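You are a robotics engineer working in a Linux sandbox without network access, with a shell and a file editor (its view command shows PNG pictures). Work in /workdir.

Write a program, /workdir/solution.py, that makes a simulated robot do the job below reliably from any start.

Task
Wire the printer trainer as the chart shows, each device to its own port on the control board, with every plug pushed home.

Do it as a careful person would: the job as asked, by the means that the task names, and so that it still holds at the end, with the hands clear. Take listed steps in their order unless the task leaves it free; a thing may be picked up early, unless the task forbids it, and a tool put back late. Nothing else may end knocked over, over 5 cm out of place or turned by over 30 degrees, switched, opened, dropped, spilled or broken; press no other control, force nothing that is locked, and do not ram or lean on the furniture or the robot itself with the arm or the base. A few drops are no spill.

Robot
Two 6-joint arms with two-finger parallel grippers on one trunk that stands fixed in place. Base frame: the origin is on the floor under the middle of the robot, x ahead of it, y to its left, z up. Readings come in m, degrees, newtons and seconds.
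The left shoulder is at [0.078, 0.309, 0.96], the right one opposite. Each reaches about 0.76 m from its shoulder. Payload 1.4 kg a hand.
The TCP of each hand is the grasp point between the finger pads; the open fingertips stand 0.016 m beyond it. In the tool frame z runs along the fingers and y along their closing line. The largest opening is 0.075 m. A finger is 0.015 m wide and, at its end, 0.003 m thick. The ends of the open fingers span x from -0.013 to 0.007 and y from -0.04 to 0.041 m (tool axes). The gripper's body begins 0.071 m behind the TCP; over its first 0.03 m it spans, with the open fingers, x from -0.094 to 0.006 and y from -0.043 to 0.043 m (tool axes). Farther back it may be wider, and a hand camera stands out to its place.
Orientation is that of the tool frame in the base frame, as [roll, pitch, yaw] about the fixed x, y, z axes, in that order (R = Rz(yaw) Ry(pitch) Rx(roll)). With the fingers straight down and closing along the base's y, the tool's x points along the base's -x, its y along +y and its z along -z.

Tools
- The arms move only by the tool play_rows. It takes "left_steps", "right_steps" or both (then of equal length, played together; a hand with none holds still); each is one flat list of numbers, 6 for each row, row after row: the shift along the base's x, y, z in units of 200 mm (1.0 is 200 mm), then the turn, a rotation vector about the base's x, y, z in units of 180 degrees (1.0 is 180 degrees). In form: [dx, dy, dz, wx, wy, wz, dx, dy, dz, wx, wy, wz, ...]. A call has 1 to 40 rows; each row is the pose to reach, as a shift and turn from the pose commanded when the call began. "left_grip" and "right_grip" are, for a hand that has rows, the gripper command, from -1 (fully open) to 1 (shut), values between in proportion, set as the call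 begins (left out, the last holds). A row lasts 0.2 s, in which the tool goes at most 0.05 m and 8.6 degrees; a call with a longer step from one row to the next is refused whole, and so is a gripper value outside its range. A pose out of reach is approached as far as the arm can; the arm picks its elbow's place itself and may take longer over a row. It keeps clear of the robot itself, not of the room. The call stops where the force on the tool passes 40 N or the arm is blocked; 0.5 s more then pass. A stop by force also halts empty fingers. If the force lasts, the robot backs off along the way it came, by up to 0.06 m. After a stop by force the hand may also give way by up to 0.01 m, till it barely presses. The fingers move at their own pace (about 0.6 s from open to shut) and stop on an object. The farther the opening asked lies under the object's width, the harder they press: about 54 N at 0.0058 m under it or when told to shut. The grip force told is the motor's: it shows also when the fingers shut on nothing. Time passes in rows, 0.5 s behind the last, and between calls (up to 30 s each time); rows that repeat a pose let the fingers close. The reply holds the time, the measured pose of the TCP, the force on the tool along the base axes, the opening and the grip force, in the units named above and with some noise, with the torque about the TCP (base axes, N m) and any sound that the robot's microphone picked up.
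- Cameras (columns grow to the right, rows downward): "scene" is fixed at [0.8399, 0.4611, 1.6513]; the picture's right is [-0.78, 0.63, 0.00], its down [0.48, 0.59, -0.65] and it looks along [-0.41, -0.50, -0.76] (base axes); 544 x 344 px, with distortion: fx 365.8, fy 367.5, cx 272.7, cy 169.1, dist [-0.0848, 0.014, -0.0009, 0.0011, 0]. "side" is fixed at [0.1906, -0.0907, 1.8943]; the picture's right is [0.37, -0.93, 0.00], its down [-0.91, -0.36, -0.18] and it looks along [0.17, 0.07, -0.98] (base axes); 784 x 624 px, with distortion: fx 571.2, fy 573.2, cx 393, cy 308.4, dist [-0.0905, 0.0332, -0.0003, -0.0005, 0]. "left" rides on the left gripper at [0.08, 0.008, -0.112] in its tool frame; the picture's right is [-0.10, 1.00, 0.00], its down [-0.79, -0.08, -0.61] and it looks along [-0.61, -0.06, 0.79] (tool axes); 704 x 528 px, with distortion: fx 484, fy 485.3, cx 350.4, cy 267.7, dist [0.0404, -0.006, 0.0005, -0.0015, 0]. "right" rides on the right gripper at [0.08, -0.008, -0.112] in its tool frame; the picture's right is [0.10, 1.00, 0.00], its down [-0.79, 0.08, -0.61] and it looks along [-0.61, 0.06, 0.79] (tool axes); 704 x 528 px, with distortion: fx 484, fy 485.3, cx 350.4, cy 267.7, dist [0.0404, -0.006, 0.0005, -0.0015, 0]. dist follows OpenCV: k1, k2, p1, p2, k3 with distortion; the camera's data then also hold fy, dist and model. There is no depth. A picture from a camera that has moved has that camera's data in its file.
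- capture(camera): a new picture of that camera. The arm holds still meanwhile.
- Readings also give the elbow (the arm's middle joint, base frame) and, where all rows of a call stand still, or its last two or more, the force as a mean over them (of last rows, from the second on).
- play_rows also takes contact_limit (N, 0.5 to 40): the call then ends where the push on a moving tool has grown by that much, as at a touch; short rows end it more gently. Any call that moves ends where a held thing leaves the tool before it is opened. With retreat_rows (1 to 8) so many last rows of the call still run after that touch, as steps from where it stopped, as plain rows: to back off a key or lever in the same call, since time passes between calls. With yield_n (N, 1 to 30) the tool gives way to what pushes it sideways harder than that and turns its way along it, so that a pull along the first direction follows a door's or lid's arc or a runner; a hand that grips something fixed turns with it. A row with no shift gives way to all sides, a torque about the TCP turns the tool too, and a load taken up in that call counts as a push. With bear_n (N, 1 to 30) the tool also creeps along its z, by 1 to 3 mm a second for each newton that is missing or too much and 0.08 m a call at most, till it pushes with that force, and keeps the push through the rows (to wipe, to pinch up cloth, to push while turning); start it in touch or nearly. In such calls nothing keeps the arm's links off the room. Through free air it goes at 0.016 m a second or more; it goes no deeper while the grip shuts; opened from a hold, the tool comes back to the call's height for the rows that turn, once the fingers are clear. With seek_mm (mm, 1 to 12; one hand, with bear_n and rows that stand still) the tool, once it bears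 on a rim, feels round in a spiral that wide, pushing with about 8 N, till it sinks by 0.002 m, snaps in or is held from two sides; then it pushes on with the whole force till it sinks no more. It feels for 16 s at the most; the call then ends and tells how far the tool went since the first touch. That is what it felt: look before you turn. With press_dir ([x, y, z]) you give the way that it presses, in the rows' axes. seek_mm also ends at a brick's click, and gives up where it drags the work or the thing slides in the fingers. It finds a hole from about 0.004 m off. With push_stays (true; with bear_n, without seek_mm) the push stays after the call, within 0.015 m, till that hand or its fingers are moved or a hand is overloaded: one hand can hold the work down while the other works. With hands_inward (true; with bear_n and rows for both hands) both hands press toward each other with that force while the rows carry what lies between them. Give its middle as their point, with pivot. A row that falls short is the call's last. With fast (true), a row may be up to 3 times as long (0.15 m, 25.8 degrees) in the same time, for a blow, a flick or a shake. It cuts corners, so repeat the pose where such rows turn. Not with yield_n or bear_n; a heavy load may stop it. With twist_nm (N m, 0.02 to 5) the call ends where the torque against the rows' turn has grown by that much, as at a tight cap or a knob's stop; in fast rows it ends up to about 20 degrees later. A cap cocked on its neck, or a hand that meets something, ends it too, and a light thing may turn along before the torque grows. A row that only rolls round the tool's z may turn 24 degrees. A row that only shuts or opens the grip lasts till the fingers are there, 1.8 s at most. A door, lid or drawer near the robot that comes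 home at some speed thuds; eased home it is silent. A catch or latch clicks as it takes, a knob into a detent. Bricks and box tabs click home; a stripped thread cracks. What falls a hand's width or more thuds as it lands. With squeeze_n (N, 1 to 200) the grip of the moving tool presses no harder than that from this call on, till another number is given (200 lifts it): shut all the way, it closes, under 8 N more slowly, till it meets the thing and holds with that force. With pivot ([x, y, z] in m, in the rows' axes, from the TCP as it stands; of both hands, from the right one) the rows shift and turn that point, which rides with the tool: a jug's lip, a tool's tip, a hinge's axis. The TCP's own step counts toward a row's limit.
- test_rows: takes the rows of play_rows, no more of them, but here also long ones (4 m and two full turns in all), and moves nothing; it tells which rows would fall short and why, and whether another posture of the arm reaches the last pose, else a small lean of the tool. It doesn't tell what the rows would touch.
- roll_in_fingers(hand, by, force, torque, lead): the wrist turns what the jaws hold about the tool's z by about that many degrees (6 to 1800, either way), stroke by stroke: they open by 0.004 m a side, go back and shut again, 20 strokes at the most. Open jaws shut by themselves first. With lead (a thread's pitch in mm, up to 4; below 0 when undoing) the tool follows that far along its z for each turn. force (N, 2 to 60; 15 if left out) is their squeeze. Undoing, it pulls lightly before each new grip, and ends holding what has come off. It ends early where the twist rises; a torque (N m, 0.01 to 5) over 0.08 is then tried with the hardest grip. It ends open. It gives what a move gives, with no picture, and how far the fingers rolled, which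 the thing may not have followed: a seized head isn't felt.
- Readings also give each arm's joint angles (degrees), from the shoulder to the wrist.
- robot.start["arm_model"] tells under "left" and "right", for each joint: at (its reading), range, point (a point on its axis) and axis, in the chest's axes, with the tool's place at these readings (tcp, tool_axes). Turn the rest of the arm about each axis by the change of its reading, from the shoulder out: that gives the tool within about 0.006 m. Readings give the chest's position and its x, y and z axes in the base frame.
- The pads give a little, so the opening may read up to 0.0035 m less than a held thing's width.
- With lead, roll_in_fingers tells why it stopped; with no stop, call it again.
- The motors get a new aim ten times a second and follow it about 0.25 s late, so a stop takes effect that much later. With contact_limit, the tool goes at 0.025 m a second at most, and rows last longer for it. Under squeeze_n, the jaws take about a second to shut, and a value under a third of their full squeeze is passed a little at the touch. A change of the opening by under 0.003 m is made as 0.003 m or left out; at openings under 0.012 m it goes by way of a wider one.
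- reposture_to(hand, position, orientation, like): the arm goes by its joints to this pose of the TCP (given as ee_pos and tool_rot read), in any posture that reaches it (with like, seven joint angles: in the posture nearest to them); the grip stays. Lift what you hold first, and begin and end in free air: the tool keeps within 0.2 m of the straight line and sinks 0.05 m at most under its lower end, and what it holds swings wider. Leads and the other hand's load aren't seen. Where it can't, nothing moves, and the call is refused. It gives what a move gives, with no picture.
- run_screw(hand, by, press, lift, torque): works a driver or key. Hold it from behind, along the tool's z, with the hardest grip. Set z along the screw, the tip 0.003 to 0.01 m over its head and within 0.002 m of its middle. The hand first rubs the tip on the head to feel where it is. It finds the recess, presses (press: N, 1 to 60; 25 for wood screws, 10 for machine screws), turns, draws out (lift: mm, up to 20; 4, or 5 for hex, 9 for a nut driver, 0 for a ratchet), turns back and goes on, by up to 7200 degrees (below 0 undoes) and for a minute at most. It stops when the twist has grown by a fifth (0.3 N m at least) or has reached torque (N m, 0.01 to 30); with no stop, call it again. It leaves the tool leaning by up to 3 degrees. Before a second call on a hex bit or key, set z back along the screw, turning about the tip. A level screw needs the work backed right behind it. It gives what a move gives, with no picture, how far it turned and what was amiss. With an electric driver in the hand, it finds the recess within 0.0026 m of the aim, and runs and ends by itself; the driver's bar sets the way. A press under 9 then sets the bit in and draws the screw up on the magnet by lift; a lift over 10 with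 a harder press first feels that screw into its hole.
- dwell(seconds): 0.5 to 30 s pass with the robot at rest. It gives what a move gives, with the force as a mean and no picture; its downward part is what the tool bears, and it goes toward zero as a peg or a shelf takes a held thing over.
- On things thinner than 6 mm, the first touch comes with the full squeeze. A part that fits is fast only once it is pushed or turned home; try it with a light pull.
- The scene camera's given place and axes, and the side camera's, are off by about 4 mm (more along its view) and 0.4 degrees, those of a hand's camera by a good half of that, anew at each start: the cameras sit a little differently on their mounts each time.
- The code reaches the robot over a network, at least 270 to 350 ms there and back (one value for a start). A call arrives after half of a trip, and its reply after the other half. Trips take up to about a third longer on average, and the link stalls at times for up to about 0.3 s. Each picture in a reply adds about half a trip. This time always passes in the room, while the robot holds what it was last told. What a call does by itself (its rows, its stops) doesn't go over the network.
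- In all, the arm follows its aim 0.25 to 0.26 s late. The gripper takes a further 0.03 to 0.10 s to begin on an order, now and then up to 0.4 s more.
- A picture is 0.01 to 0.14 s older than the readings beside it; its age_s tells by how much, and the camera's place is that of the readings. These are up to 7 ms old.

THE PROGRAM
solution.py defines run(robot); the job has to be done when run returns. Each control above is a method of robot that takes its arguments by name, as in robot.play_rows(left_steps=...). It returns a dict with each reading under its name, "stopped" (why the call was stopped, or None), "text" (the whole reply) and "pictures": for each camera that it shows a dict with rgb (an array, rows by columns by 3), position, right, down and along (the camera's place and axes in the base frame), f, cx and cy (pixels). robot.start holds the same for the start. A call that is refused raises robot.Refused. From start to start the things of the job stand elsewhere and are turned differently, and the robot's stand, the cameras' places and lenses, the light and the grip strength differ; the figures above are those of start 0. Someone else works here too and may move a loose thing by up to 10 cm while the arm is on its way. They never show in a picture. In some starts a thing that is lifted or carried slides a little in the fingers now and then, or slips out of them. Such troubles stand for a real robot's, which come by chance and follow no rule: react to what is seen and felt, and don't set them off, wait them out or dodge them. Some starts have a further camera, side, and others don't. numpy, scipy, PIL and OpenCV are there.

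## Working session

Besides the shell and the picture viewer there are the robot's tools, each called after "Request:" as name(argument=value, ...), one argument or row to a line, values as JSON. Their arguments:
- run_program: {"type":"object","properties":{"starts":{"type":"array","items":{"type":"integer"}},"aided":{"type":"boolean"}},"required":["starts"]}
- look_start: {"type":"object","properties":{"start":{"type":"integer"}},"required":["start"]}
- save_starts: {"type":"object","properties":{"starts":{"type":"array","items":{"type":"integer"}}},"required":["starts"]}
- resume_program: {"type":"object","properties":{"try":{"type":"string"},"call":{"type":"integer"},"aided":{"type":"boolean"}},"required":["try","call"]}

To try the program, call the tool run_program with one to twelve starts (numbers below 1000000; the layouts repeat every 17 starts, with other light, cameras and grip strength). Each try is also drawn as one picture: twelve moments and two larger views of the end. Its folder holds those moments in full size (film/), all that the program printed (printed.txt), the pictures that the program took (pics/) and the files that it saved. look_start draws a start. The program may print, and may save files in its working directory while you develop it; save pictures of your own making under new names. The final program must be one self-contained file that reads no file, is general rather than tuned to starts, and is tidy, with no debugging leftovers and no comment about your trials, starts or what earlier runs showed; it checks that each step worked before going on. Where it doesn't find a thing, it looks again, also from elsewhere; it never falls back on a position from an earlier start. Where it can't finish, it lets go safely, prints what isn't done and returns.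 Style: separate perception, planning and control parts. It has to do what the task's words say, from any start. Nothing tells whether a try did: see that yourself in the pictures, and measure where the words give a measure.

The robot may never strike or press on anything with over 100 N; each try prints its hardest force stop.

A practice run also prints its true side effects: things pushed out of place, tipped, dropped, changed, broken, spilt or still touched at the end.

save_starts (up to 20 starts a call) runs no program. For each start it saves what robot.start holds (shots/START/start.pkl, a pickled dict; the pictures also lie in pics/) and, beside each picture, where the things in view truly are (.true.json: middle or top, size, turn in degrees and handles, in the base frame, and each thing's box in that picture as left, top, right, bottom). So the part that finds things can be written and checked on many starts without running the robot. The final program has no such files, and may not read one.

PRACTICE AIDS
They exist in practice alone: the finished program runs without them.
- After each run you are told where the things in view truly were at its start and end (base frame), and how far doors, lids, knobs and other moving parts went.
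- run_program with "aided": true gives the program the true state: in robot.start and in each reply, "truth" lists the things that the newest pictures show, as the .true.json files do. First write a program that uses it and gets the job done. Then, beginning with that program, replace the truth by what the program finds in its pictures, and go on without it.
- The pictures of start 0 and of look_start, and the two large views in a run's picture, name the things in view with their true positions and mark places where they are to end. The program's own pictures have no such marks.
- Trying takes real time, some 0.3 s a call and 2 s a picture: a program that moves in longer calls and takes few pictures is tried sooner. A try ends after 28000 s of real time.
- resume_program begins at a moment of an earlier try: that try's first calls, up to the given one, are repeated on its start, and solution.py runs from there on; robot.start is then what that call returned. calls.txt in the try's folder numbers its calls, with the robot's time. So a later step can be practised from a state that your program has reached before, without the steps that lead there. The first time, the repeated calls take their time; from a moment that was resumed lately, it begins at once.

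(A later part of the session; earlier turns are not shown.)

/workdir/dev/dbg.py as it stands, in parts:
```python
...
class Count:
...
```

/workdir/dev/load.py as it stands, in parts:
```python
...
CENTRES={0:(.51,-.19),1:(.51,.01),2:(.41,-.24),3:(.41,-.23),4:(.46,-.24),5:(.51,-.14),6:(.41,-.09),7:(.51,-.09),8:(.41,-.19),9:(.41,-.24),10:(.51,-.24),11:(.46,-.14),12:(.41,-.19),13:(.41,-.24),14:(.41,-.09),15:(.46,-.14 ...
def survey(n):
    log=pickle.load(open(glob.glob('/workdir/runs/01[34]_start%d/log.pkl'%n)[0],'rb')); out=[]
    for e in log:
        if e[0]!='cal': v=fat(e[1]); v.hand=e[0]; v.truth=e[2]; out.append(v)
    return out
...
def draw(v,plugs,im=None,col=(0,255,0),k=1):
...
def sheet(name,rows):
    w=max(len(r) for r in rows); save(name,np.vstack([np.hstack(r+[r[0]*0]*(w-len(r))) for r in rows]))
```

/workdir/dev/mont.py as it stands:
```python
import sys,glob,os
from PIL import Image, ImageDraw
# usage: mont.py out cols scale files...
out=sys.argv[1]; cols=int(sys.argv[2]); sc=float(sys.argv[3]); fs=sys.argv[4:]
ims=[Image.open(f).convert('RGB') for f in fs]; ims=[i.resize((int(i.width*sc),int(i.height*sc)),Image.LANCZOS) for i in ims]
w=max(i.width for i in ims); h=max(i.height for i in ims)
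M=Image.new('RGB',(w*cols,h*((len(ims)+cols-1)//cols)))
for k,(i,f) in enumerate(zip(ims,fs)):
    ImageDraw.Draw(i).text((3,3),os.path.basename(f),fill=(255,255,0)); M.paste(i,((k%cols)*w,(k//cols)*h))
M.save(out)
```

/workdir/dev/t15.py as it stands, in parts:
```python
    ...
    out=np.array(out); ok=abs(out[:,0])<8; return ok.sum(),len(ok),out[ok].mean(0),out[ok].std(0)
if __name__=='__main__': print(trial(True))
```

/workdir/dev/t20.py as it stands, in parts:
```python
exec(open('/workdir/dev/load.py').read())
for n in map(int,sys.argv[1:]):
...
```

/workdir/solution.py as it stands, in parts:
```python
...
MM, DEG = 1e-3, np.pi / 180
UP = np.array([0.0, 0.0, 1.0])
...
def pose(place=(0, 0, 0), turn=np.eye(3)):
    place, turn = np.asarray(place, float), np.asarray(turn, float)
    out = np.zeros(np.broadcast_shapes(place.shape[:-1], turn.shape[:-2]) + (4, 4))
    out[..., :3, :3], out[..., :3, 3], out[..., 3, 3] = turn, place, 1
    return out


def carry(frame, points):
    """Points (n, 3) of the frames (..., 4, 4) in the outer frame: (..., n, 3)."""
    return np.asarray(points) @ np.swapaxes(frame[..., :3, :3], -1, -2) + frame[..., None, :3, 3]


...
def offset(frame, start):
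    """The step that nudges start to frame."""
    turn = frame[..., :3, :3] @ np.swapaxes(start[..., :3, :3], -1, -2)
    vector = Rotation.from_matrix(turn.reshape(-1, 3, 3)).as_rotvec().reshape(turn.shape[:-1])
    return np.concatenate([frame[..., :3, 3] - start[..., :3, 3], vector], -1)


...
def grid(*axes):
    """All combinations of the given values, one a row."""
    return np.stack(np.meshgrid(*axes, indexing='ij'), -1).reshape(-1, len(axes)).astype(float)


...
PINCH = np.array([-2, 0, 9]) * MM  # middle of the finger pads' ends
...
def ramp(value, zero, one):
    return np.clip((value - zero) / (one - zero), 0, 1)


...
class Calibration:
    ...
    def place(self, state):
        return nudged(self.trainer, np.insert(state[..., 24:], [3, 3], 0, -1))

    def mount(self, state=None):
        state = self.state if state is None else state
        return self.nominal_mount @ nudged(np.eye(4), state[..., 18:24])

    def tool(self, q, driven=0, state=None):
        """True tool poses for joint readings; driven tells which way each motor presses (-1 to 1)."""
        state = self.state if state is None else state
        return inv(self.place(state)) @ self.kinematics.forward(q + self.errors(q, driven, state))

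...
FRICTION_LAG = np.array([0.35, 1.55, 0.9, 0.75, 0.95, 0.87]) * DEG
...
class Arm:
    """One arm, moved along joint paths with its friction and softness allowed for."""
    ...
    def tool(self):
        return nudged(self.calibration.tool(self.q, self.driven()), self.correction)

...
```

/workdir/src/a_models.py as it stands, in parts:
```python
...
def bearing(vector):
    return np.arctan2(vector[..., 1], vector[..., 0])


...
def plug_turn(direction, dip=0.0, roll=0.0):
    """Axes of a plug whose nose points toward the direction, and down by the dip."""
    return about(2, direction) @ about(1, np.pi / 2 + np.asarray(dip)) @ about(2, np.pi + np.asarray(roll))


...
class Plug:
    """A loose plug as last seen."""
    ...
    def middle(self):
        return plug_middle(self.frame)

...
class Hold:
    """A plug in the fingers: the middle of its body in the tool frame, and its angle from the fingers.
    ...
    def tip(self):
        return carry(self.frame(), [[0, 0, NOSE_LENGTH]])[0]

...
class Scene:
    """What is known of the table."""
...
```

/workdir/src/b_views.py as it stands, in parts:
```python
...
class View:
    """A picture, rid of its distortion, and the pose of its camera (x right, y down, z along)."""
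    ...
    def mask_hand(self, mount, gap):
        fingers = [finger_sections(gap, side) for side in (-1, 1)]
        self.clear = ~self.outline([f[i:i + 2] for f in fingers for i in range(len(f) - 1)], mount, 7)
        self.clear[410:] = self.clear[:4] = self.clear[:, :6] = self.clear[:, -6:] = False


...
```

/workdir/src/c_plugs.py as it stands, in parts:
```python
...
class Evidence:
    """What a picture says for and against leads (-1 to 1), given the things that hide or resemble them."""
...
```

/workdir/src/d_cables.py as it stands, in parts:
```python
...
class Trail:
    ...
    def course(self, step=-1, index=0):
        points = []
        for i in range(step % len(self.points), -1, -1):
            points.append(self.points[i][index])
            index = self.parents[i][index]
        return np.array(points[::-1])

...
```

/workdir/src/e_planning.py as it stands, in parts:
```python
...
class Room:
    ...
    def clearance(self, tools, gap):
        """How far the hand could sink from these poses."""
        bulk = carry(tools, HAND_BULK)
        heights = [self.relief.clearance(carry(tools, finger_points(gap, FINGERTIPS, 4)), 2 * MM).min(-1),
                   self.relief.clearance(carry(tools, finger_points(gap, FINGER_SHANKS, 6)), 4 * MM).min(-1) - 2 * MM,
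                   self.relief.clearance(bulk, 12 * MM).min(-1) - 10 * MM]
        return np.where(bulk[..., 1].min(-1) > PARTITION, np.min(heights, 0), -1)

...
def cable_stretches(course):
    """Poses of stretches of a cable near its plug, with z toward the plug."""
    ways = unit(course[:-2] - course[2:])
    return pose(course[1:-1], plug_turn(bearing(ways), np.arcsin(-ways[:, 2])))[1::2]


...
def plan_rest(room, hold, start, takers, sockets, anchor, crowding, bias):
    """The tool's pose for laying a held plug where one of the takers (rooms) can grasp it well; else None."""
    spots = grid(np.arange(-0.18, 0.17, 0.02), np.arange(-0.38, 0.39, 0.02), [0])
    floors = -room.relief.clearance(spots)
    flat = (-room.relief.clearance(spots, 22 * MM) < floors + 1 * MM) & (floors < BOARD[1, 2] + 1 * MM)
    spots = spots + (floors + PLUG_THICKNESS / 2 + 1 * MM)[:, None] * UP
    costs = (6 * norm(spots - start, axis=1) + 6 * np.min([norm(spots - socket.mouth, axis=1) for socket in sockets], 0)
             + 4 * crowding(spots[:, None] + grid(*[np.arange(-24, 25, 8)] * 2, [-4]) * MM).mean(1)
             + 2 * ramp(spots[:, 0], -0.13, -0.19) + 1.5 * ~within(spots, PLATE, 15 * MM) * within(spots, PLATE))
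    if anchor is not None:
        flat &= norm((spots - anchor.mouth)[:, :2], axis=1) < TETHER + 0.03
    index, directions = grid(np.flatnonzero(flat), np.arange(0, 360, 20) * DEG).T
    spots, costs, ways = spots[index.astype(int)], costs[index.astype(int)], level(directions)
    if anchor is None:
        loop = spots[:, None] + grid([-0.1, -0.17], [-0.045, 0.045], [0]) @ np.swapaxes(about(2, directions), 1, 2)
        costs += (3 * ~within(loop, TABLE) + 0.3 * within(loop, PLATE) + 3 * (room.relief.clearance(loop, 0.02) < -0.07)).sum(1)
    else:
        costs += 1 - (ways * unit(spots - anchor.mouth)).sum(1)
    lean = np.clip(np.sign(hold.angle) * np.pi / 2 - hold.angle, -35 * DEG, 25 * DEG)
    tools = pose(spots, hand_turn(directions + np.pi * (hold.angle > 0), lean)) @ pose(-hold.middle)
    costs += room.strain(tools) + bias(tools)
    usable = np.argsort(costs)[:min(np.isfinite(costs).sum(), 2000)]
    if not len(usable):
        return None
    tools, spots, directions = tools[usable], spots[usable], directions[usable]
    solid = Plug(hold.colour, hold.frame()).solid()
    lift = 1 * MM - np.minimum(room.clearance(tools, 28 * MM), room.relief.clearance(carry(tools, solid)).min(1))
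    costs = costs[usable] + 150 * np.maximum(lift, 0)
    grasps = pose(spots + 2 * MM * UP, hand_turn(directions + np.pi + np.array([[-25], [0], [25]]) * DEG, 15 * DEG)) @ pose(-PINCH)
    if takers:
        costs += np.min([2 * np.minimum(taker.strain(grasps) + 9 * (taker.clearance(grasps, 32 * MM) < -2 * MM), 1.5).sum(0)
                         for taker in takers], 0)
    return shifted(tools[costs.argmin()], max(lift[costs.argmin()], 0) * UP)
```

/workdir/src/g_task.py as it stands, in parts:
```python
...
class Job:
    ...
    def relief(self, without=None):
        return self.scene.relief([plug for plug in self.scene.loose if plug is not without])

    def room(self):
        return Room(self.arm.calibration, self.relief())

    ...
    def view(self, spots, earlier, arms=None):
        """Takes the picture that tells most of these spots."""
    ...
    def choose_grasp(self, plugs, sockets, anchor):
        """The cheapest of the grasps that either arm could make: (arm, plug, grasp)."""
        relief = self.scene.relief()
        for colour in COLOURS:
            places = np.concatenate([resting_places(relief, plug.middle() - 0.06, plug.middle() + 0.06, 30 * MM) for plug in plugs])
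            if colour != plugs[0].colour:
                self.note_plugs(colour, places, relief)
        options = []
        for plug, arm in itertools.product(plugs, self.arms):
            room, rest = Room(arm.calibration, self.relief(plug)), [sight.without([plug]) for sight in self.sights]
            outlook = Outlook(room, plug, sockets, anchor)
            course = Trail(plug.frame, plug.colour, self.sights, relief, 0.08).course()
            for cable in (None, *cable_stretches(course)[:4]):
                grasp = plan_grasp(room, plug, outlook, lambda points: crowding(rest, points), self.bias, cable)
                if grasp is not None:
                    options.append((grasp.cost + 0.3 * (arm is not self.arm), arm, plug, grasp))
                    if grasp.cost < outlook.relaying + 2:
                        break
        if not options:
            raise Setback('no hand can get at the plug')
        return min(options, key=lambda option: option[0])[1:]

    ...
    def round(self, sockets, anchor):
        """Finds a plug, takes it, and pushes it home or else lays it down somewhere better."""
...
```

```bash
cd /workdir && python3 - <<'EOF'
p='/workdir/src/e_planning.py'; s=open(p).read()
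s=s.replace("spots = grid(np.arange(-0.18, 0.17, 0.02), np.arange(-0.38, 0.39, 0.02), [0])","spots = grid(np.arange(-0.172, 0.17, 0.02), np.arange(-0.38, 0.39, 0.02), [0])")
s=s.replace("flat = (-room.relief.clearance(spots, 22 * MM)","flat = (-room.relief.clearance(spots, 16 * MM)")
s=s.replace("+ 2 * ramp(spots[:, 0], -0.13, -0.19) +","+ 2.5 * ramp(spots[:, 0], -0.12, -0.18) +")
s=s.replace("min(np.isfinite(costs).sum(), 2000)]","min(np.isfinite(costs).sum(), 3500)]")
s=s.replace("np.array([[-25], [0], [25]]) * DEG, 15 * DEG)) @ pose(-PINCH)","np.array([[-20], [0], [20]]) * DEG, 5 * DEG)) @ pose(-PINCH)")
s=s.replace("np.arcsin(-ways[:, 2])))[1::2]","np.arcsin(-ways[:, 2])))[[1, 3, 5, 8, 11, 15]]")
open(p,'w').write(s)
p='/workdir/src/g_task.py'; s=open(p).read()
s=s.replace("self.sights, relief, 0.08).course()","self.sights, relief, 0.16).course()").replace("*cable_stretches(course)[:4])","*cable_stretches(course))")
open(p,'w').write(s)
EOF
cat > dev/hook.py <<'EOF'


import traceback
LOG=[]; ROBOT=[None]; STACK=[]
def P(*a): print('%4d %6.1f'%(ROBOT[0].n,ROBOT[0].t),'  '*len(STACK),*a)
def mm(x): return np.round(np.asarray(x)*1e3,1)
def ang(F):
    z=F[:3,2]; d=np.arctan2(z[1],z[0]); dip=np.arcsin(np.clip(-z[2],-1,1)); M=plug_turn(d,dip).T@F[:3,:3]; return np.round(np.r_[d,dip,(np.arctan2(M[1,0],M[0,0])+np.pi/4)%np.pi-np.pi/4]/DEG)
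def hl(T): return np.round([bearing(np.cross(T[:3,1],UP))/DEG,np.arcsin(np.clip(T[2,0]/np.hypot(T[2,0],T[2,2]),-1,1))/DEG,np.arcsin(T[2,1])/DEG])
def truth_near(job,p):
    T=ROBOT[0].truth
    if not T: return ''
    if CENTRE[0] is None:
        B=job.arms[0].calibration.place(); CENTRE[0]=np.array([round((B[0,3]-.01)/.05)*.05+.01,round((B[1,3]-.01)/.05)*.05+.01,.74])
    c=[(np.array(t['centre'])-CENTRE[0],t) for t in T if 'plug' in t['name']]
    if not c: return ''
    c,t=min(c,key=lambda c:norm(c[0]-p)); return '[err %s yaw %s tilt %s]'%(mm(p-c),t['yaw'],t['tilt']) if norm(p-c)<.025 else '[no truth]'
CENTRE=[None]
def sp(job,p): return '%s %s %s q%.2f/%s %s %s'%(p.colour,mm(p.middle()).round(),ang(p.frame),p.quality,getattr(p,'views',''),truth_near(job,p.middle()),np.round(getattr(p,'why',[]),3) if hasattr(p,'why') else '')
def sh(h): return 'hold %s %.1f%s'%(mm(h.middle),h.angle/DEG,' side'*bool(h.sideways)) if h else 'none'
def wrap(cls,name,before=None,after=None):
    f=getattr(cls,name)
    def g(self,*a,**k):
        if before: P(name,before(self,*a,**k))
        STACK.append(name); t=time.process_time()
        try: r=f(self,*a,**k)
        except Setback as e: STACK.pop(); P('!!',name,e) if not hasattr(e,'told') else None; e.told=1; raise
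        STACK.pop()
        if after:
            o=after(self,r,*a,**k)
            if o is not None: P(name,'->',o)
        return r
    setattr(cls,name,g)
def logged(job,s):
    v=s.view; a=job.arm
    LOG.append(dict(n=ROBOT[0].n,hand=a.hand,pose=v.pose,tool=v.tool,registered=v.registered,gap=a.gap,white=s.white,mount=a.calibration.mount(),filled=[k.filled for k in job.scene.sockets],chart=job.scene.chart,stack=list(STACK),truth=ROBOT[0].truth,
        hold=job.hold and (job.hold.colour,job.hold.middle,job.hold.angle,job.hold.sideways),state=a.calibration.state,trainer=a.calibration.trainer,q=a.q,loose=[(p.colour,p.frame) for p in job.scene.loose],before=[(p.colour,p.frame) for p in job.before]))
    return '%s %s %s %s share %.2f step %s'%(a.hand,mm(v.tool[:3,3]).round(),hl(v.tool),'' if v.registered else 'UNREG',getattr(v,'share',0),mm(norm(v.step[:3])))
wrap(Job,'look',None,logged)
wrap(Job,'round',lambda j,s,a:'======== %s anchor %s'%([k.name for k in s],a and a.name))
wrap(Job,'locate_chart',None,lambda j,r:None if j.scene.chart is None else (mm(j.scene.chart[:3,3]),round(bearing(j.scene.chart[:3,2])/DEG)))
wrap(Job,'check_sockets',lambda j,s:'',lambda j,r,s:' '.join('%s:%s%s'%(k.name,k.quality and round(k.quality,2),'*'*int(k.filled)) for k in j.scene.sockets))
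wrap(Job,'note_plugs',None,lambda j,r,c,*a:''.join('\n'+' '*22+sp(j,p) for p in r) if r else None)
wrap(Job,'mates',None,lambda j,r,a,ps,*x:([np.round(p.why,3).tolist() for p in ps if hasattr(p,'why')],[ps.index(p) for p in r]))
wrap(Job,'choose_grasp',None,lambda j,r,*a:'%s %s cost %.1f %s %s open %.0f %s'%(r[0].hand,mm(r[1].middle()).round(),r[2].cost,hl(r[2].tool),sh(r[2].hold),r[2].opening*1e3,'CABLE'*r[2].by_cable))
wrap(Job,'take',lambda j,*a:'',lambda j,r,*a:'gap %.1f'%(j.arm.gap*1e3))
wrap(Job,'inspect',None,lambda j,r,s,*a:'%s q%.2f tip %s gap %.1f %s'%(sh(j.hold),j.quality,mm(carry(s.view.tool,[j.hold.tip()])[0]),j.arm.gap*1e3,truth_near(j,carry(s.view.tool,[j.hold.middle])[0])))
wrap(Job,'pivot',lambda j,*a:'')
wrap(Job,'push_home',lambda j,s:s.name,lambda j,r,s:'SNAP' if r else 'MISS')
wrap(Job,'lay_down',lambda j,*a:'',lambda j,r,*a:sp(j,j.scene.loose[-1]))
wrap(Job,'park',None,None)
wrap(Arm,'lower',None,lambda a,r,pt,pl,*x:'off %s F %s'%(mm(carry(a.tool(),[pt])[0]-pl),a.force))
wrap(Arm,'press',None,lambda a,r,q,pt,F:'%d tip %s F %s'%(F[-1],mm(carry(a.tool(),[pt])[0]),a.force))
wrap(Arm,'shove',None,lambda a,r,g,w:'off %s F %s'%(mm(offset(a.tool(),g)[:3]),a.force))
wrap(Arm,'jaws',None,lambda a,r,*x:'gap %.1f'%(a.gap*1e3) if x[1:2]==(20,) else None)
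wrap(Arm,'travel',None,lambda a,r,*x,**k:'lag %s F %s'%((a.command-a.q)/DEG,a.force) if abs((a.command-a.q)/FRICTION_LAG).max()>2.5 and k.get('hold',2) or norm(a.force)>12 else None)
_read=Arm.read
def read(self,reply):
    if reply.get('heard') and ROBOT[0]: P('HEARD',reply['heard'])
    _read(self,reply)
Arm.read=read
_realign=realign_plug
def realign_plug(p,s):
    r=_realign(p,s); P('realign',mm(r.middle()-p.middle()),'q%.2f'%r.quality); return r
_run=run
def run(robot):
    sys.stdout=open('out.txt','w',buffering=1); ROBOT[0]=Count(robot); t=time.process_time()
    try: _run(ROBOT[0])
    except Exception: print(traceback.format_exc())
    finally:
        pickle.dump(LOG,open('log.pkl','wb')); P('end, cpu %.0f'%(time.process_time()-t))
EOF
cat > dev/mk3.sh <<'EOF'
cd /workdir; cat src/*.py dev/dbg.py dev/hook.py > solution.py; for a in "$@"; do echo "$a" >> solution.py; done; python3 -c "exec(open('solution.py').read())"
EOF
sh dev/mk3.sh "MOST_ROUNDS=3"
```

```text
(no output)
```

Request:
run_program(
  starts=[0],
  aided=true,
)

```text
start 0: the program ran to its end; ended at 385 s after 133 calls; force stops 0; side effects: none; picture: runs/019_start0/film.png
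truly, at the start (base frame, m): black lead middle [0.337, 0.077, 0.743]; black plug middle [0.322, -0.02, 0.746], turned -177.0 degrees; black plug middle [0.362, -0.018, 0.746], turned -177.0 degrees; black lead middle [0.347, -0.504, 0.743]; black plug middle [0.368, -0.407, 0.746], turned -23.0 degrees; black plug middle [0.405, -0.423, 0.746], turned -23.0 degrees; black lead middle [0.469, 0.168, 0.743]; black plug middle [0.435, 0.076, 0.746], turned 171.0 degrees; black plug middle [0.474, 0.069, 0.746], turned 171.0 degrees; black lead middle [0.491, -0.567, 0.744]; black plug middle [0.472, -0.47, 0.746], turned 0.0 degrees; black plug middle [0.512, -0.47, 0.746], turned 0.0 degrees; yellow lead middle [0.568, 0.162, 0.743]; yellow plug middle [0.515, 0.079, 0.746], turned 159.0 degrees; yellow plug middle [0.552, 0.065, 0.746], turned 159.0 degrees; blue lead middle [0.535, -0.504, 0.743]
truly, at the end (base frame, m): black lead middle [0.571, 0.028, 0.782]; black plug middle [0.532, -0.025, 0.778], turned 179.0 degrees; black plug middle [0.472, 0.045, 0.75], turned 74.0 degrees; black lead middle [0.347, -0.504, 0.743]; black plug middle [0.368, -0.407, 0.746], turned -23.0 degrees; black plug middle [0.405, -0.423, 0.746], turned -23.0 degrees; black lead middle [0.442, -0.055, 0.764]; black plug middle [0.429, 0.04, 0.748], turned 21.0 degrees; black plug middle [0.41, 0.033, 0.749], turned 6.0 degrees; black lead middle [0.491, -0.567, 0.744]; black plug middle [0.472, -0.47, 0.746], turned 0.0 degrees; black plug middle [0.512, -0.47, 0.746], turned 0.0 degrees; yellow lead middle [0.568, 0.162, 0.743]; yellow plug middle [0.515, 0.079, 0.746], turned 159.0 degrees; yellow plug middle [0.552, 0.065, 0.746], turned 159.0 degrees; blue lead middle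 [0.535, -0.504, 0.743]
```

```bash
cd /workdir && cat runs/019_start0/out.txt | cut -c1-220
```

```text
   2    4.7  look -> right [-51.  -9. 137.] [  2. -12.  -4.]  share 0.92 step 6.0
   4    9.1  look -> right [-51.  97. 142.] [-30. -12.   0.]  share 0.96 step 2.3
   6   16.1  look -> right [  48. -150.  137.] [ 60. -12.   0.]  share 0.94 step 1.2
   8   21.7  look -> right [  1.   3. 137.] [120.   8.   0.]  share 0.91 step 4.0
  11   38.0  travel -> lag [-0.37 -2.34  2.81 -2.14 -1.12 -0.76] F [ 5.5 -8.4  1.1]
  12   38.0  look -> left [-97.  47. 143.] [ -2. -37.   2.]  share 0.86 step 2.4
  14   45.7  look -> left [-52. 198. 140.] [-120.  -12.   -0.]  share 0.98 step 4.7
  16   54.0  look -> left [-101.  151.  190.] [60. 28.  0.]  share 1.00 step 1.8
  18   56.9  look -> left [-151.   50.  188.] [60. 28. -0.]  share 0.97 step 1.2
  21   68.8    look -> right [   0. -104.  188.] [ 29. -35.  -0.]  share 0.77 step 0.6
  21   68.8  locate_chart -> (array([205.3, -19.4,  -0. ]), -3)
  21   68.8  check_sockets 
  21   68.8  check_sockets -> port X:-0.21 X MOTOR:-0.26 port Y:-0.28 Y MOTOR:-0.36 port Z:-0.29 Z MOTOR:-0.35 port E:-0.26 EXTRUDER:-0.28 port STOP:-0.36 END STOP:-0.35 port FAN:-0.36 FAN:-0.25 port HEAT:-0.36 HEATER:-0
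  23   75.7  look -> right [-103.  199.  140.] [-28.   8.  -0.]  share 0.99 step 0.7
  26   88.9  look -> left [ -2. 301. 142.] [-59. -12.  -0.]  share 1.00 step 1.8
  28   94.0  look -> left [  2. 300. 148.] [-120.  -12.    1.]  share 0.94 step 1.8
  31  111.1  look -> right [  -0. -251.  139.] [59.  8. -0.]  share 1.00 step 0.8
  33  116.3  look -> right [-152. -151.  140.] [-0.  8.  0.]  share 0.96 step 0.5
  35  122.1  look -> right [ -98. -348.  142.] [ 60. -12.  -0.]  share 1.00 step 0.5
  35  122.1  note_plugs -> 
                      black [   2. -281.    6.] [90.  2.  1.] q3.62/4 [err [ 0.2 -0.6  0.5] yaw 0.0 tilt 88] 
                      black [ -38. -280.    7.] [90.  1. -3.] q3.41/4 [err [ 0.5 -0.2  0.7] yaw 0.0 tilt 90] 
                      black [-106. -233.    6.] [67. -0. -3.] q3.91/4 [err [-0.5 -0.3  0.4] yaw -23.0 tilt 90] 
                      black [-36. 260.   6.] [-99.   1.  -0.] q3.83/4 [err [0.4 1.4 0.2] yaw 171.0 tilt 90] 
                      black [-75. 266.   6.] [-99.   0.   3.] q3.30/4 [err [-0.   0.5  0.3] yaw 171.0 tilt 90] 
                      black [-142. -218.    7.] [67.  1. -1.] q3.41/3 [err [-0.3 -0.7  0.7] yaw -23.0 tilt 90] 
                      black [-188.  170.    6.] [-88.   0.   2.] q2.60/3 [err [0.1 0.4 0.4] yaw -177.0 tilt 90] 
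                      black [-148.  173.    7.] [-86.   3.  -2.] q2.48/3 [err [-0.2  0.7  0.8] yaw -177.0 tilt 90] 
  35  122.1  note_plugs -> 
                      yellow [ 42. 256.   6.] [-110.    1.    4.] q3.29/5 [err [ 0.3  0.6 -0. ] yaw 159.0 tilt 90] 
                      yellow [  5. 270.   6.] [-111.    0.    4.] q3.21/4 [err [-0.1  0.6 -0.2] yaw 159.0 tilt 90] 
  35  122.1  note_plugs -> 
                      blue [  84. -235.    6.] [65.  0. -3.] q2.49/4 [no truth] 
                      blue [  48. -219.    6.] [64.  2. -3.] q1.89/4 [no truth] 
  35  122.1  note_plugs -> 
                      red [116. 258.   6.] [-98.   0.   2.] q1.63/2 [no truth] 
                      red [155. 253.   6.] [-99.  -1.   4.] q0.95/1 [no truth] 
  35  122.1  round ======== ['port X', 'X MOTOR', 'port Y', 'Y MOTOR', 'port Z', 'Z MOTOR', 'port E', 'EXTRUDER'] anchor None
  37  143.8    look -> right [-101.  199.  138.] [-28.   8.  -0.]  share 0.99 step 0.8
  39  149.0    look -> right [-105.  100.  138.] [ 30. -11.   0.]  share 0.92 step 0.6
  39  149.0    note_plugs -> 
                      black [-148.  173.    7.] [-86.   3.  -2.] q2.15/2 [err [-0.2  0.8  1.1] yaw -177.0 tilt 90] 
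                      black [-75. 267.   7.] [-100.    0.  -10.] q1.80/2 [err [-0.   0.7  0.9] yaw 171.0 tilt 90] 
                      black [-36. 260.   6.] [-99.   0.   0.] q2.03/2 [err [0.5 1.5 0.3] yaw 171.0 tilt 90] 
  39  149.0      note_plugs -> 
                      yellow [  4. 270.   7.] [-110.   -0.   97.] q0.96/1 [err [-0.7  0.7  0.7] yaw 159.0 tilt 90] 
  39  149.0    choose_grasp -> left [-36. 260.   6.] cost 2.9 [81. 15.  0.] hold [ 1.5  0.  13.4] 74.5 open 32 
  40  158.3    take 
  42  163.9      look -> left [-39. 266.  43.] [81. 15.  1.]  share 1.00 step 0.7
  42  163.9      realign [-2.1 -0.4  0. ] q0.94
  48  175.6      lower -> off [0.9 0.2 1.6] F [-1.3 -0.3  2.8]
  50  179.9      jaws -> gap 16.6
  52  182.2      look -> left [-38. 266.  52.] [81. 15. -0.]  share 1.00 step 0.2
  52  182.2      inspect -> hold [ 0.6  0.5 16.3] 67.3 q0.78 tip [-42.4 243.8  34.3] gap 16.6 [err [-0.6  0.4 -0.2] yaw 171.0 tilt 90]
  52  182.2    take -> gap 16.6
  52  182.2    pivot 
  55  189.3      look -> left [-54. 210.  38.] [ 60. -35.   0.]  share 0.86 step 2.0
  55  189.3      inspect -> hold [-1.2  0.1 19.7] 79.1 q0.71 tip [-54.8 209.4   9.6] gap 16.6 [err [ 1.6  3.3 -0.5] yaw 150.0 tilt 41]
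  56  191.9      lower -> off [-0.8 -2.1  4.7] F [-0.1  1.1  1.5]
  60  202.6      shove -> off [ 3.  -1.9 14.3] F [-2.4  6.   2.9]
  62  204.1      look -> left [-62. 188.  42.] [ 60. -35.  -1.]  share 0.73 step 2.0
  62  204.1      inspect -> hold [-5.9 -0.7 26.4] 13.9 q0.46 tip [-47.8 210.2   6.8] gap 16.0 [err [ 5.8  8.6 -3.4] yaw 151.0 tilt 40]
  63  206.4    lay_down 
  67  220.1    lay_down -> black [-91. 201.  26.] [60. 51. -0.] q0.00/ [no truth] 
  67  220.1  !! round this hand cannot get the plug to its socket
Trying again, as this hand cannot get the plug to its socket.
  67  220.1  round ======== ['port X', 'X MOTOR', 'port Y', 'Y MOTOR', 'port Z', 'Z MOTOR', 'port E', 'EXTRUDER'] anchor None
  69  226.1    look -> left [-151.  251.  140.] [-30. -12.   0.]  share 0.90 step 1.6
  71  232.2    look -> left [-51. 201. 147.] [-120.  -12.    0.]  share 0.97 step 0.5
  71  232.2    note_plugs -> 
                      black [-111.  220.    9.] [107.  20.   0.] q1.99/2 [err [-0.2 -0.5  0.4] yaw 17.0 tilt 70] 
                      black [-188.  171.    7.] [-86.   1.  -1.] q1.81/2 [err [0.1 1.  1. ] yaw -177.0 tilt 90] 
                      black [-81. 230.   8.] [109.  13.   0.] q1.08/1 [err [-0.  -0.5 -0.1] yaw 21.0 tilt 76] 
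                      black [   2. -289.    4.] [91. -5. -2.] q0.63/1 [err [-0.  -9.2 -1.6] yaw 0.0 tilt 88] 
                      black [ -37. -280.    6.] [93. -4. -3.] q0.71/1 [err [0.6 0.2 0.3] yaw 0.0 tilt 90] 
                      black [-107. -234.    6.] [67.  2.  2.] q0.64/1 [err [-2.1 -1.4  0.3] yaw -23.0 tilt 90] 
  71  232.2    choose_grasp -> right [-188.  171.    7.] cost 2.5 [94. 15.  0.] hold [ 1.7  0.  12.6] 73.5 open 32 
  72  244.6    take 
  75  254.9      look -> right [-184.  176.   51.] [93. 15. -0.]  share 0.82 step 0.9
  75  254.9      realign [-0.7 -0.2  0. ] q0.98
  80  264.8      lower -> off [0.2 0.9 0.9] F [-1.6 -2.5  2.1]
  82  269.0      jaws -> gap 16.6
  84  271.3      look -> right [-186.  178.   57.] [93. 14.  0.]  share 0.91 step 0.8
  84  271.3      inspect -> hold [ 1.8  0.9 13.3] 63.8 q0.80 tip [-185.7  154.9   40.4] gap 16.6 [err [-0.7  0.5  1.1] yaw -177.0 tilt 90]
  84  271.3    take -> gap 16.6
  84  271.3    pivot 
  87  277.6      look -> right [-12. 209.  39.] [ 89. -34.   0.]  share 0.53 step 1.6
  87  277.6      inspect -> hold [ 2.3  1.  12.4] 48.9 q0.70 tip [-13.  209.2  10.4] gap 16.6 [err [ 0.1 -0.3  1.8] yaw 179.0 tilt 41]
  88  280.3      lower -> off [-2.  -0.7 -0.4] F [-3.8 -2.2  1.5]
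  93  291.0      shove -> off [-2.3 -1.3  1.8] F [ 3.2  5.9 -1.7]
  95  292.5      look -> right [-15. 193.  34.] [ 92. -39.  -1.]  share 0.57 step 0.9
  95  292.5      inspect -> hold [-3.3  1.1 17.7] 38.4 q0.64 tip [-16.4 206.3   3.9] gap 16.0 [err [-0.7  0.2  0.9] yaw -178.0 tilt 1]
  96  294.6    pivot 
  99  299.8      look -> right [ 35. 201.  41.] [ 75. -35.  -0.]  share 0.51 step 0.5
  99  299.8      inspect -> hold [-3.   0.5 16.6] 37.4 q0.66 tip [ 37.7 211.9  11.2] gap 16.0 [err [-0.2 -0.4  1.1] yaw 164.0 tilt 4]
 101  304.5      lower -> off [-2.5 -0.6  0.3] F [-1.9 -1.6  1.5]
 106  313.9      shove -> off [-4.2  2.3  0.6] F [ 8.3  6.  -3.1]
 108  315.5      look -> right [ 25. 195.  31.] [ 77. -37.  -0.]  share 0.50 step 0.4
 108  315.5      inspect -> hold [-3.7  1.3 15.7] 30.7 q0.44 tip [ 26.9 209.1   2.7] gap 16.0 [err [-0.7  0.   2.6] yaw 167.0 tilt 1]
 113  324.6    look -> right [ 24. 157.  69.] [ 90. -31.  -0.]  share 0.68 step 0.7
 113  324.6    inspect -> hold [-3.9  1.2 17.8] 37.4 q0.66 tip [ 23.5 167.2  37.3] gap 16.0 [err [-0.6  0.4  1.2] yaw -180.0 tilt 7]
 113  324.6    push_home Z MOTOR
 119  336.9      lower -> off [-0.7  0.6  0.1] F [-2.5 -0.2  3.2]
 120  340.1      press -> 28 tip [ 17.6 160.4  14.7] F [ 2.8  1.6 24.3]
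   >> stopped in row 5 (right hand): the arm was blocked; the commanded pose is now the measured one []
 121  341.8        HEARD snap
 121  341.8      !! press the right arm was stopped
 122  343.0    push_home -> SNAP
 124  346.5  round ======== ['port Z'] anchor Z MOTOR
 126  350.7    look -> right [-52. 144. 131.] [ 59. -12.   1.]  share 0.82 step 0.1
 127  357.0    travel -> lag [  0.66   3.15 -10.99   7.28   2.22   0.29] F [7.6 6.7 1.3]
 128  357.0    look -> right [-106.  246.  127.] [-30. -11.   1.]  share 0.88 step 2.0
 128  357.0    note_plugs -> 
                      black [-98. 219.   6.] [-158.    3.   -1.] q1.18/2 [err [ 1.8 -4.2 -2.8] yaw 6.0 tilt 70] 
                      black [-81. 230.   8.] [111.  12.  -1.] q1.65/2 [err [ 0.4 -0.1  0. ] yaw 21.0 tilt 76] 
 128  357.0    mates -> ([[-246.548, -0.419, 0.014], [-381.276, 1.254, 0.001]], [])
 129  365.4    travel -> lag [  0.26   5.32 -11.6    8.45  -0.38  -0.82] F [3.6 1.3 1.9]
 130  365.4    look -> right [ 46. 148. 142.] [-91.  30.   2.]  share 0.93 step 2.6
 130  365.4    note_plugs -> 
                      black [-100.  223.    9.] [96. 19.  1.] q2.95/3 [err [ 0.4 -0.   0.4] yaw 6.0 tilt 70] 
                      black [-81. 230.   8.] [111.  13.  -1.] q2.66/3 [err [ 0.1 -0.3  0.4] yaw 21.0 tilt 76] 
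                      black [ -8. 242.  11.] [164.  22.  90.] q1.96/3 [err [ 0.9  0.6 -0.8] yaw 164.0 tilt 66] 
 130  365.4    mates -> ([[-494.493, 16.459, 0.013], [-654.713, 16.504, 0.001], [6.332, -497.846, 0.064]], [2])
 130  365.4      note_plugs -> 
                      yellow [  6. 269.   6.] [64. -0. 79.] q1.03/2 [err [0.6 0.2 0.3] yaw 159.0 tilt 90] 
                      yellow [ 42. 256.   6.] [-112.   -0.   97.] q0.99/2 [err [0.5 0.7 0.5] yaw 159.0 tilt 90] 
 130  365.4    choose_grasp -> right [ -8. 242.  11.] cost 5.0 [ -4. -15.  15.] hold [ 3.5 -0.  13.6] 80.1 side open 32 
 130  365.4    take 
 131  378.1      travel -> lag [ 0.91  2.26 -3.66  3.04  2.63 -1.  ] F [0.6 1.2 2.5]
 132  378.1      look -> right [-11. 235.  46.] [ -5. -14.  16.]  share 1.00 step 0.7
 132  378.1      realign [2.2 0.4 0. ] q-0.33
 132  378.1    !! take the plug is not where it was seen
Trying again, as the plug is not where it was seen.
Not done: no plug in port X, X MOTOR, port Y, Y MOTOR, port Z, port E, EXTRUDER, port STOP, END STOP, port FAN, FAN, port HEAT, HEATER.
 133  385.0  end, cpu 44
```

```bash
cd /workdir && python3 dev/mont.py pics/m1.png 3 0.85 runs/019_start0/pics/{062_left,095_right,108_right,113_right,130_right,132_right}.png
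```

```text
Traceback (most recent call last):
  File "/workdir/dev/mont.py", line 5, in <module>
    ims=[Image.open(f).convert('RGB') for f in fs]; ims=[i.resize((int(i.width*sc),int(i.height*sc)),Image.LANCZOS) for i in ims]
         ~~~~~~~~~~^^^
FileNotFoundError: [Errno 2] No such file or directory: 'runs/019_start0/pics/062_left.png'
```

View /workdir/pics/m1.png

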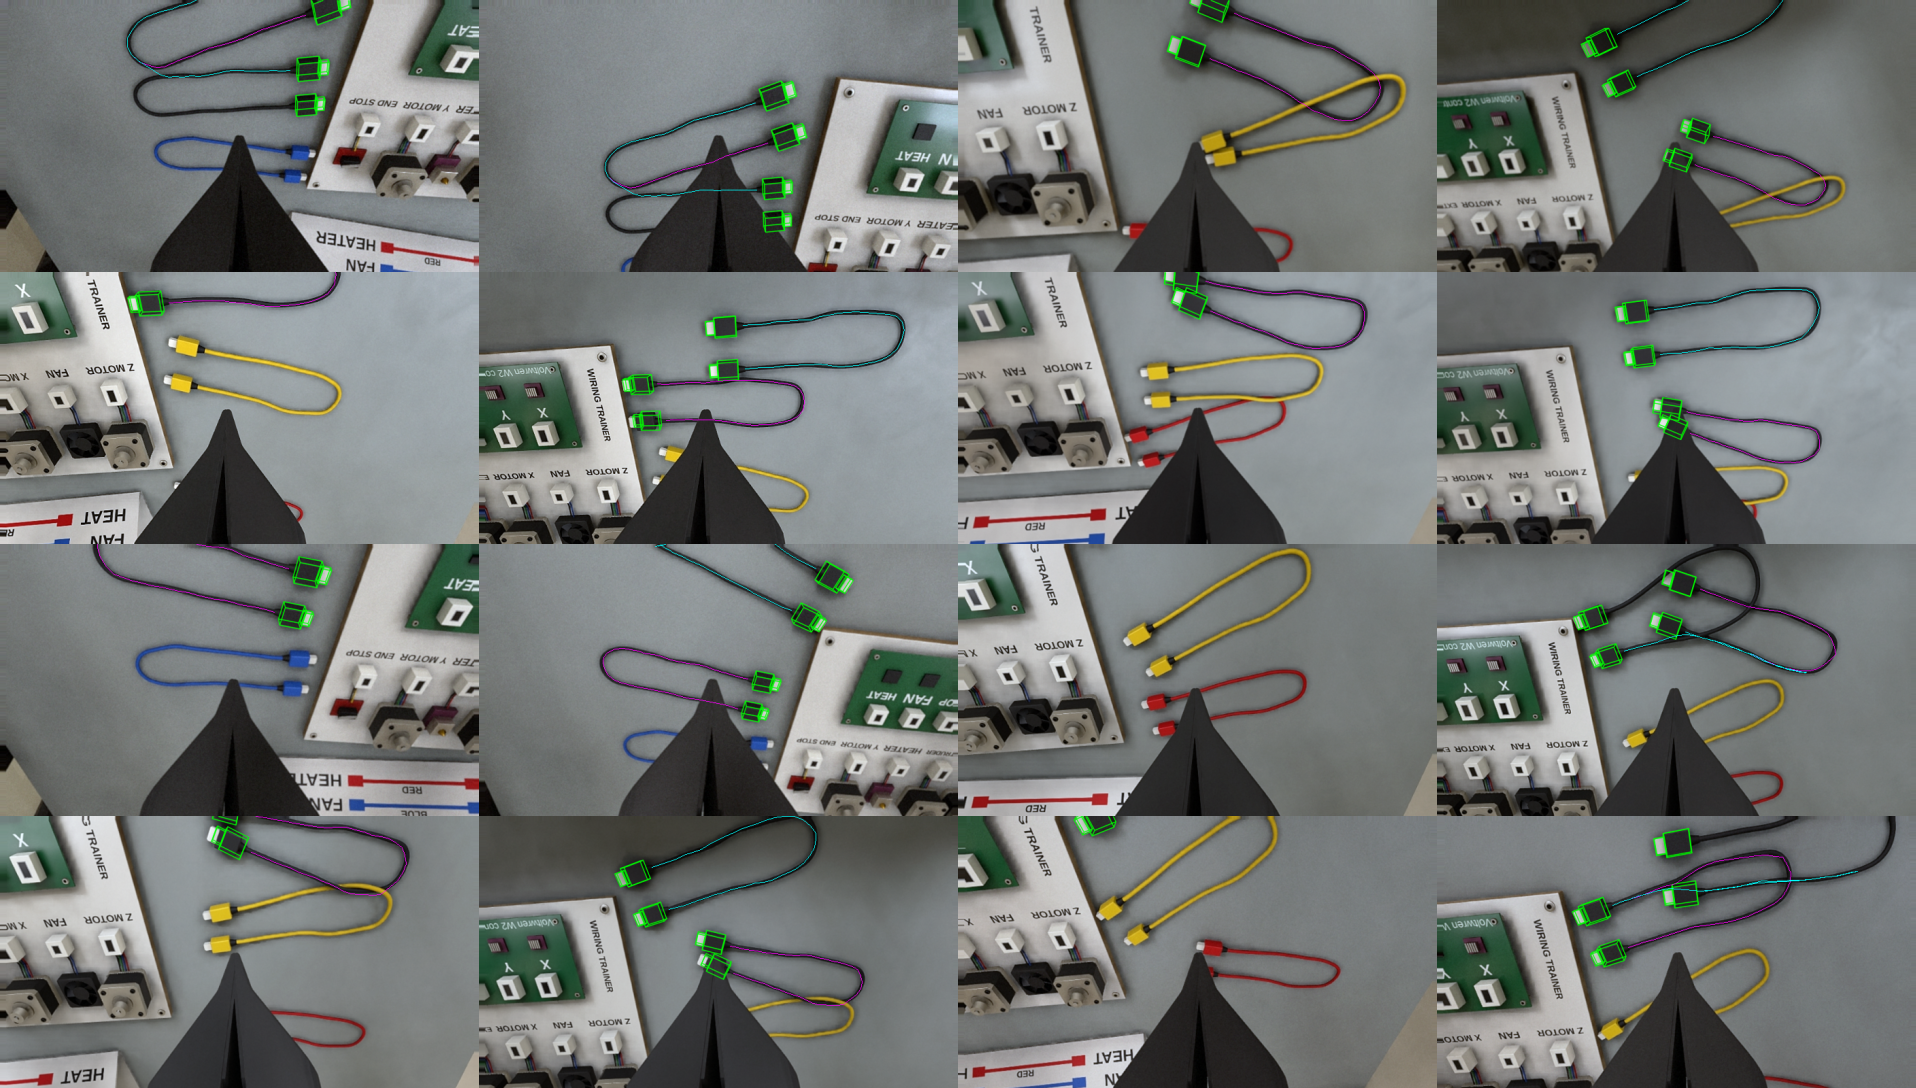

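```bash
cd /workdir && ls runs/019_start0/pics | grep png | tr '\n' ' '; cat > dev/rl.py <<'EOF'
exec(open('/workdir/dev/load.py').read())
import json,os
from PIL import Image
class RunLog:
    def __init__(s,name):
        s.dir=glob.glob('/workdir/runs/'+name.replace('_','_start'))[0]; s.L=pickle.load(open(s.dir+'/log.pkl','rb')); s.start=int(name.split('_')[1])
        F=sorted([f for f in glob.glob(s.dir+'/pics/*.png') if f.endswith(('left.png','right.png')) and not os.path.basename(f).startswith('000')],key=lambda f:int(os.path.basename(f).split('_')[0]))
        s.F=F[-len(s.L):]; s.idx={e['n']:i for i,e in enumerate(s.L)}
    def entry(s,n): return s.L[s.idx[n]]
    def scene(s,n):
        e=s.entry(n); sc=Scene(); sc.chart=e['chart']; sc.loose=[Plug(*p) for p in e['loose']]
        for k,f in zip(sc.sockets,e['filled']): k.filled=f
        return sc
    def view(s,n):
        e=s.entry(n); f=s.F[s.idx[n]]; d=json.load(open(f[:-3]+'json')); d['rgb']=np.array(Image.open(f).convert('RGB')); v=View(d); v.raw=v.pose
        v.pose,v.tool,v.white,v.registered=e['pose'],e['tool'],e['white'],e['registered']; v.mask_hand(e['mount'],e['gap']); return v
    def sight(s,n): v=s.view(n); return Evidence(v,v.white,s.scene(n))
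    def hold(s,n): h=s.entry(n)['hold']; return h and Hold(*h)
    def truth(s,n):
        B=np.r_[CENTRES[s.start%17],.74]; return [(t['name'],np.array(t['centre'])-B,t['yaw'],t['tilt']) for t in s.entry(n)['truth'] or [] if 'plug' in t['name']]
def picture(R,n,k=1,plugs=()):
    v=R.view(n); im=(255*np.clip(v.rgb/v.white*.8,0,1)**.75).astype(np.uint8)[:440].copy(); draw(v,plugs,im); im=cv2.resize(im,None,fx=k,fy=k,interpolation=cv2.INTER_AREA); cv2.putText(im,'%s:%d'%(R.start,n),(3,14),0,.5,(255,255,0),1); return im
if __name__=='__main__' and sys.argv[0].endswith('rl.py'):
    cols,k=int(sys.argv[1]),float(sys.argv[2]); ims=[]
    for a in sys.argv[3:]:
        if '_' in a: R=RunLog(a)
        else: ims.append(picture(R,int(a),k))
    sheet('/workdir/pics/m1.png',[ims[i:i+cols] for i in range(0,len(ims),cols)])
EOF
python3 dev/rl.py 3 0.8 019_0 62 95 108 113 130 132
```

```text
000_left.png 000_right.png 000_scene.png 000_side.png 002_right.png 005_right.png 008_right.png 011_right.png 017_left.png 020_left.png 023_left.png 025_left.png 030_right.png 033_right.png 038_left.png 041_left.png 046_right.png 048_right.png 051_right.png 054_right.png 056_right.png 060_left.png 072_left.png 076_left.png 084_left.png 092_left.png 095_left.png 100_right.png 110_right.png 114_right.png 123_right.png 127_right.png 137_right.png 143_right.png 157_right.png 159_right.png 162_right.png 164_right.png 
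```

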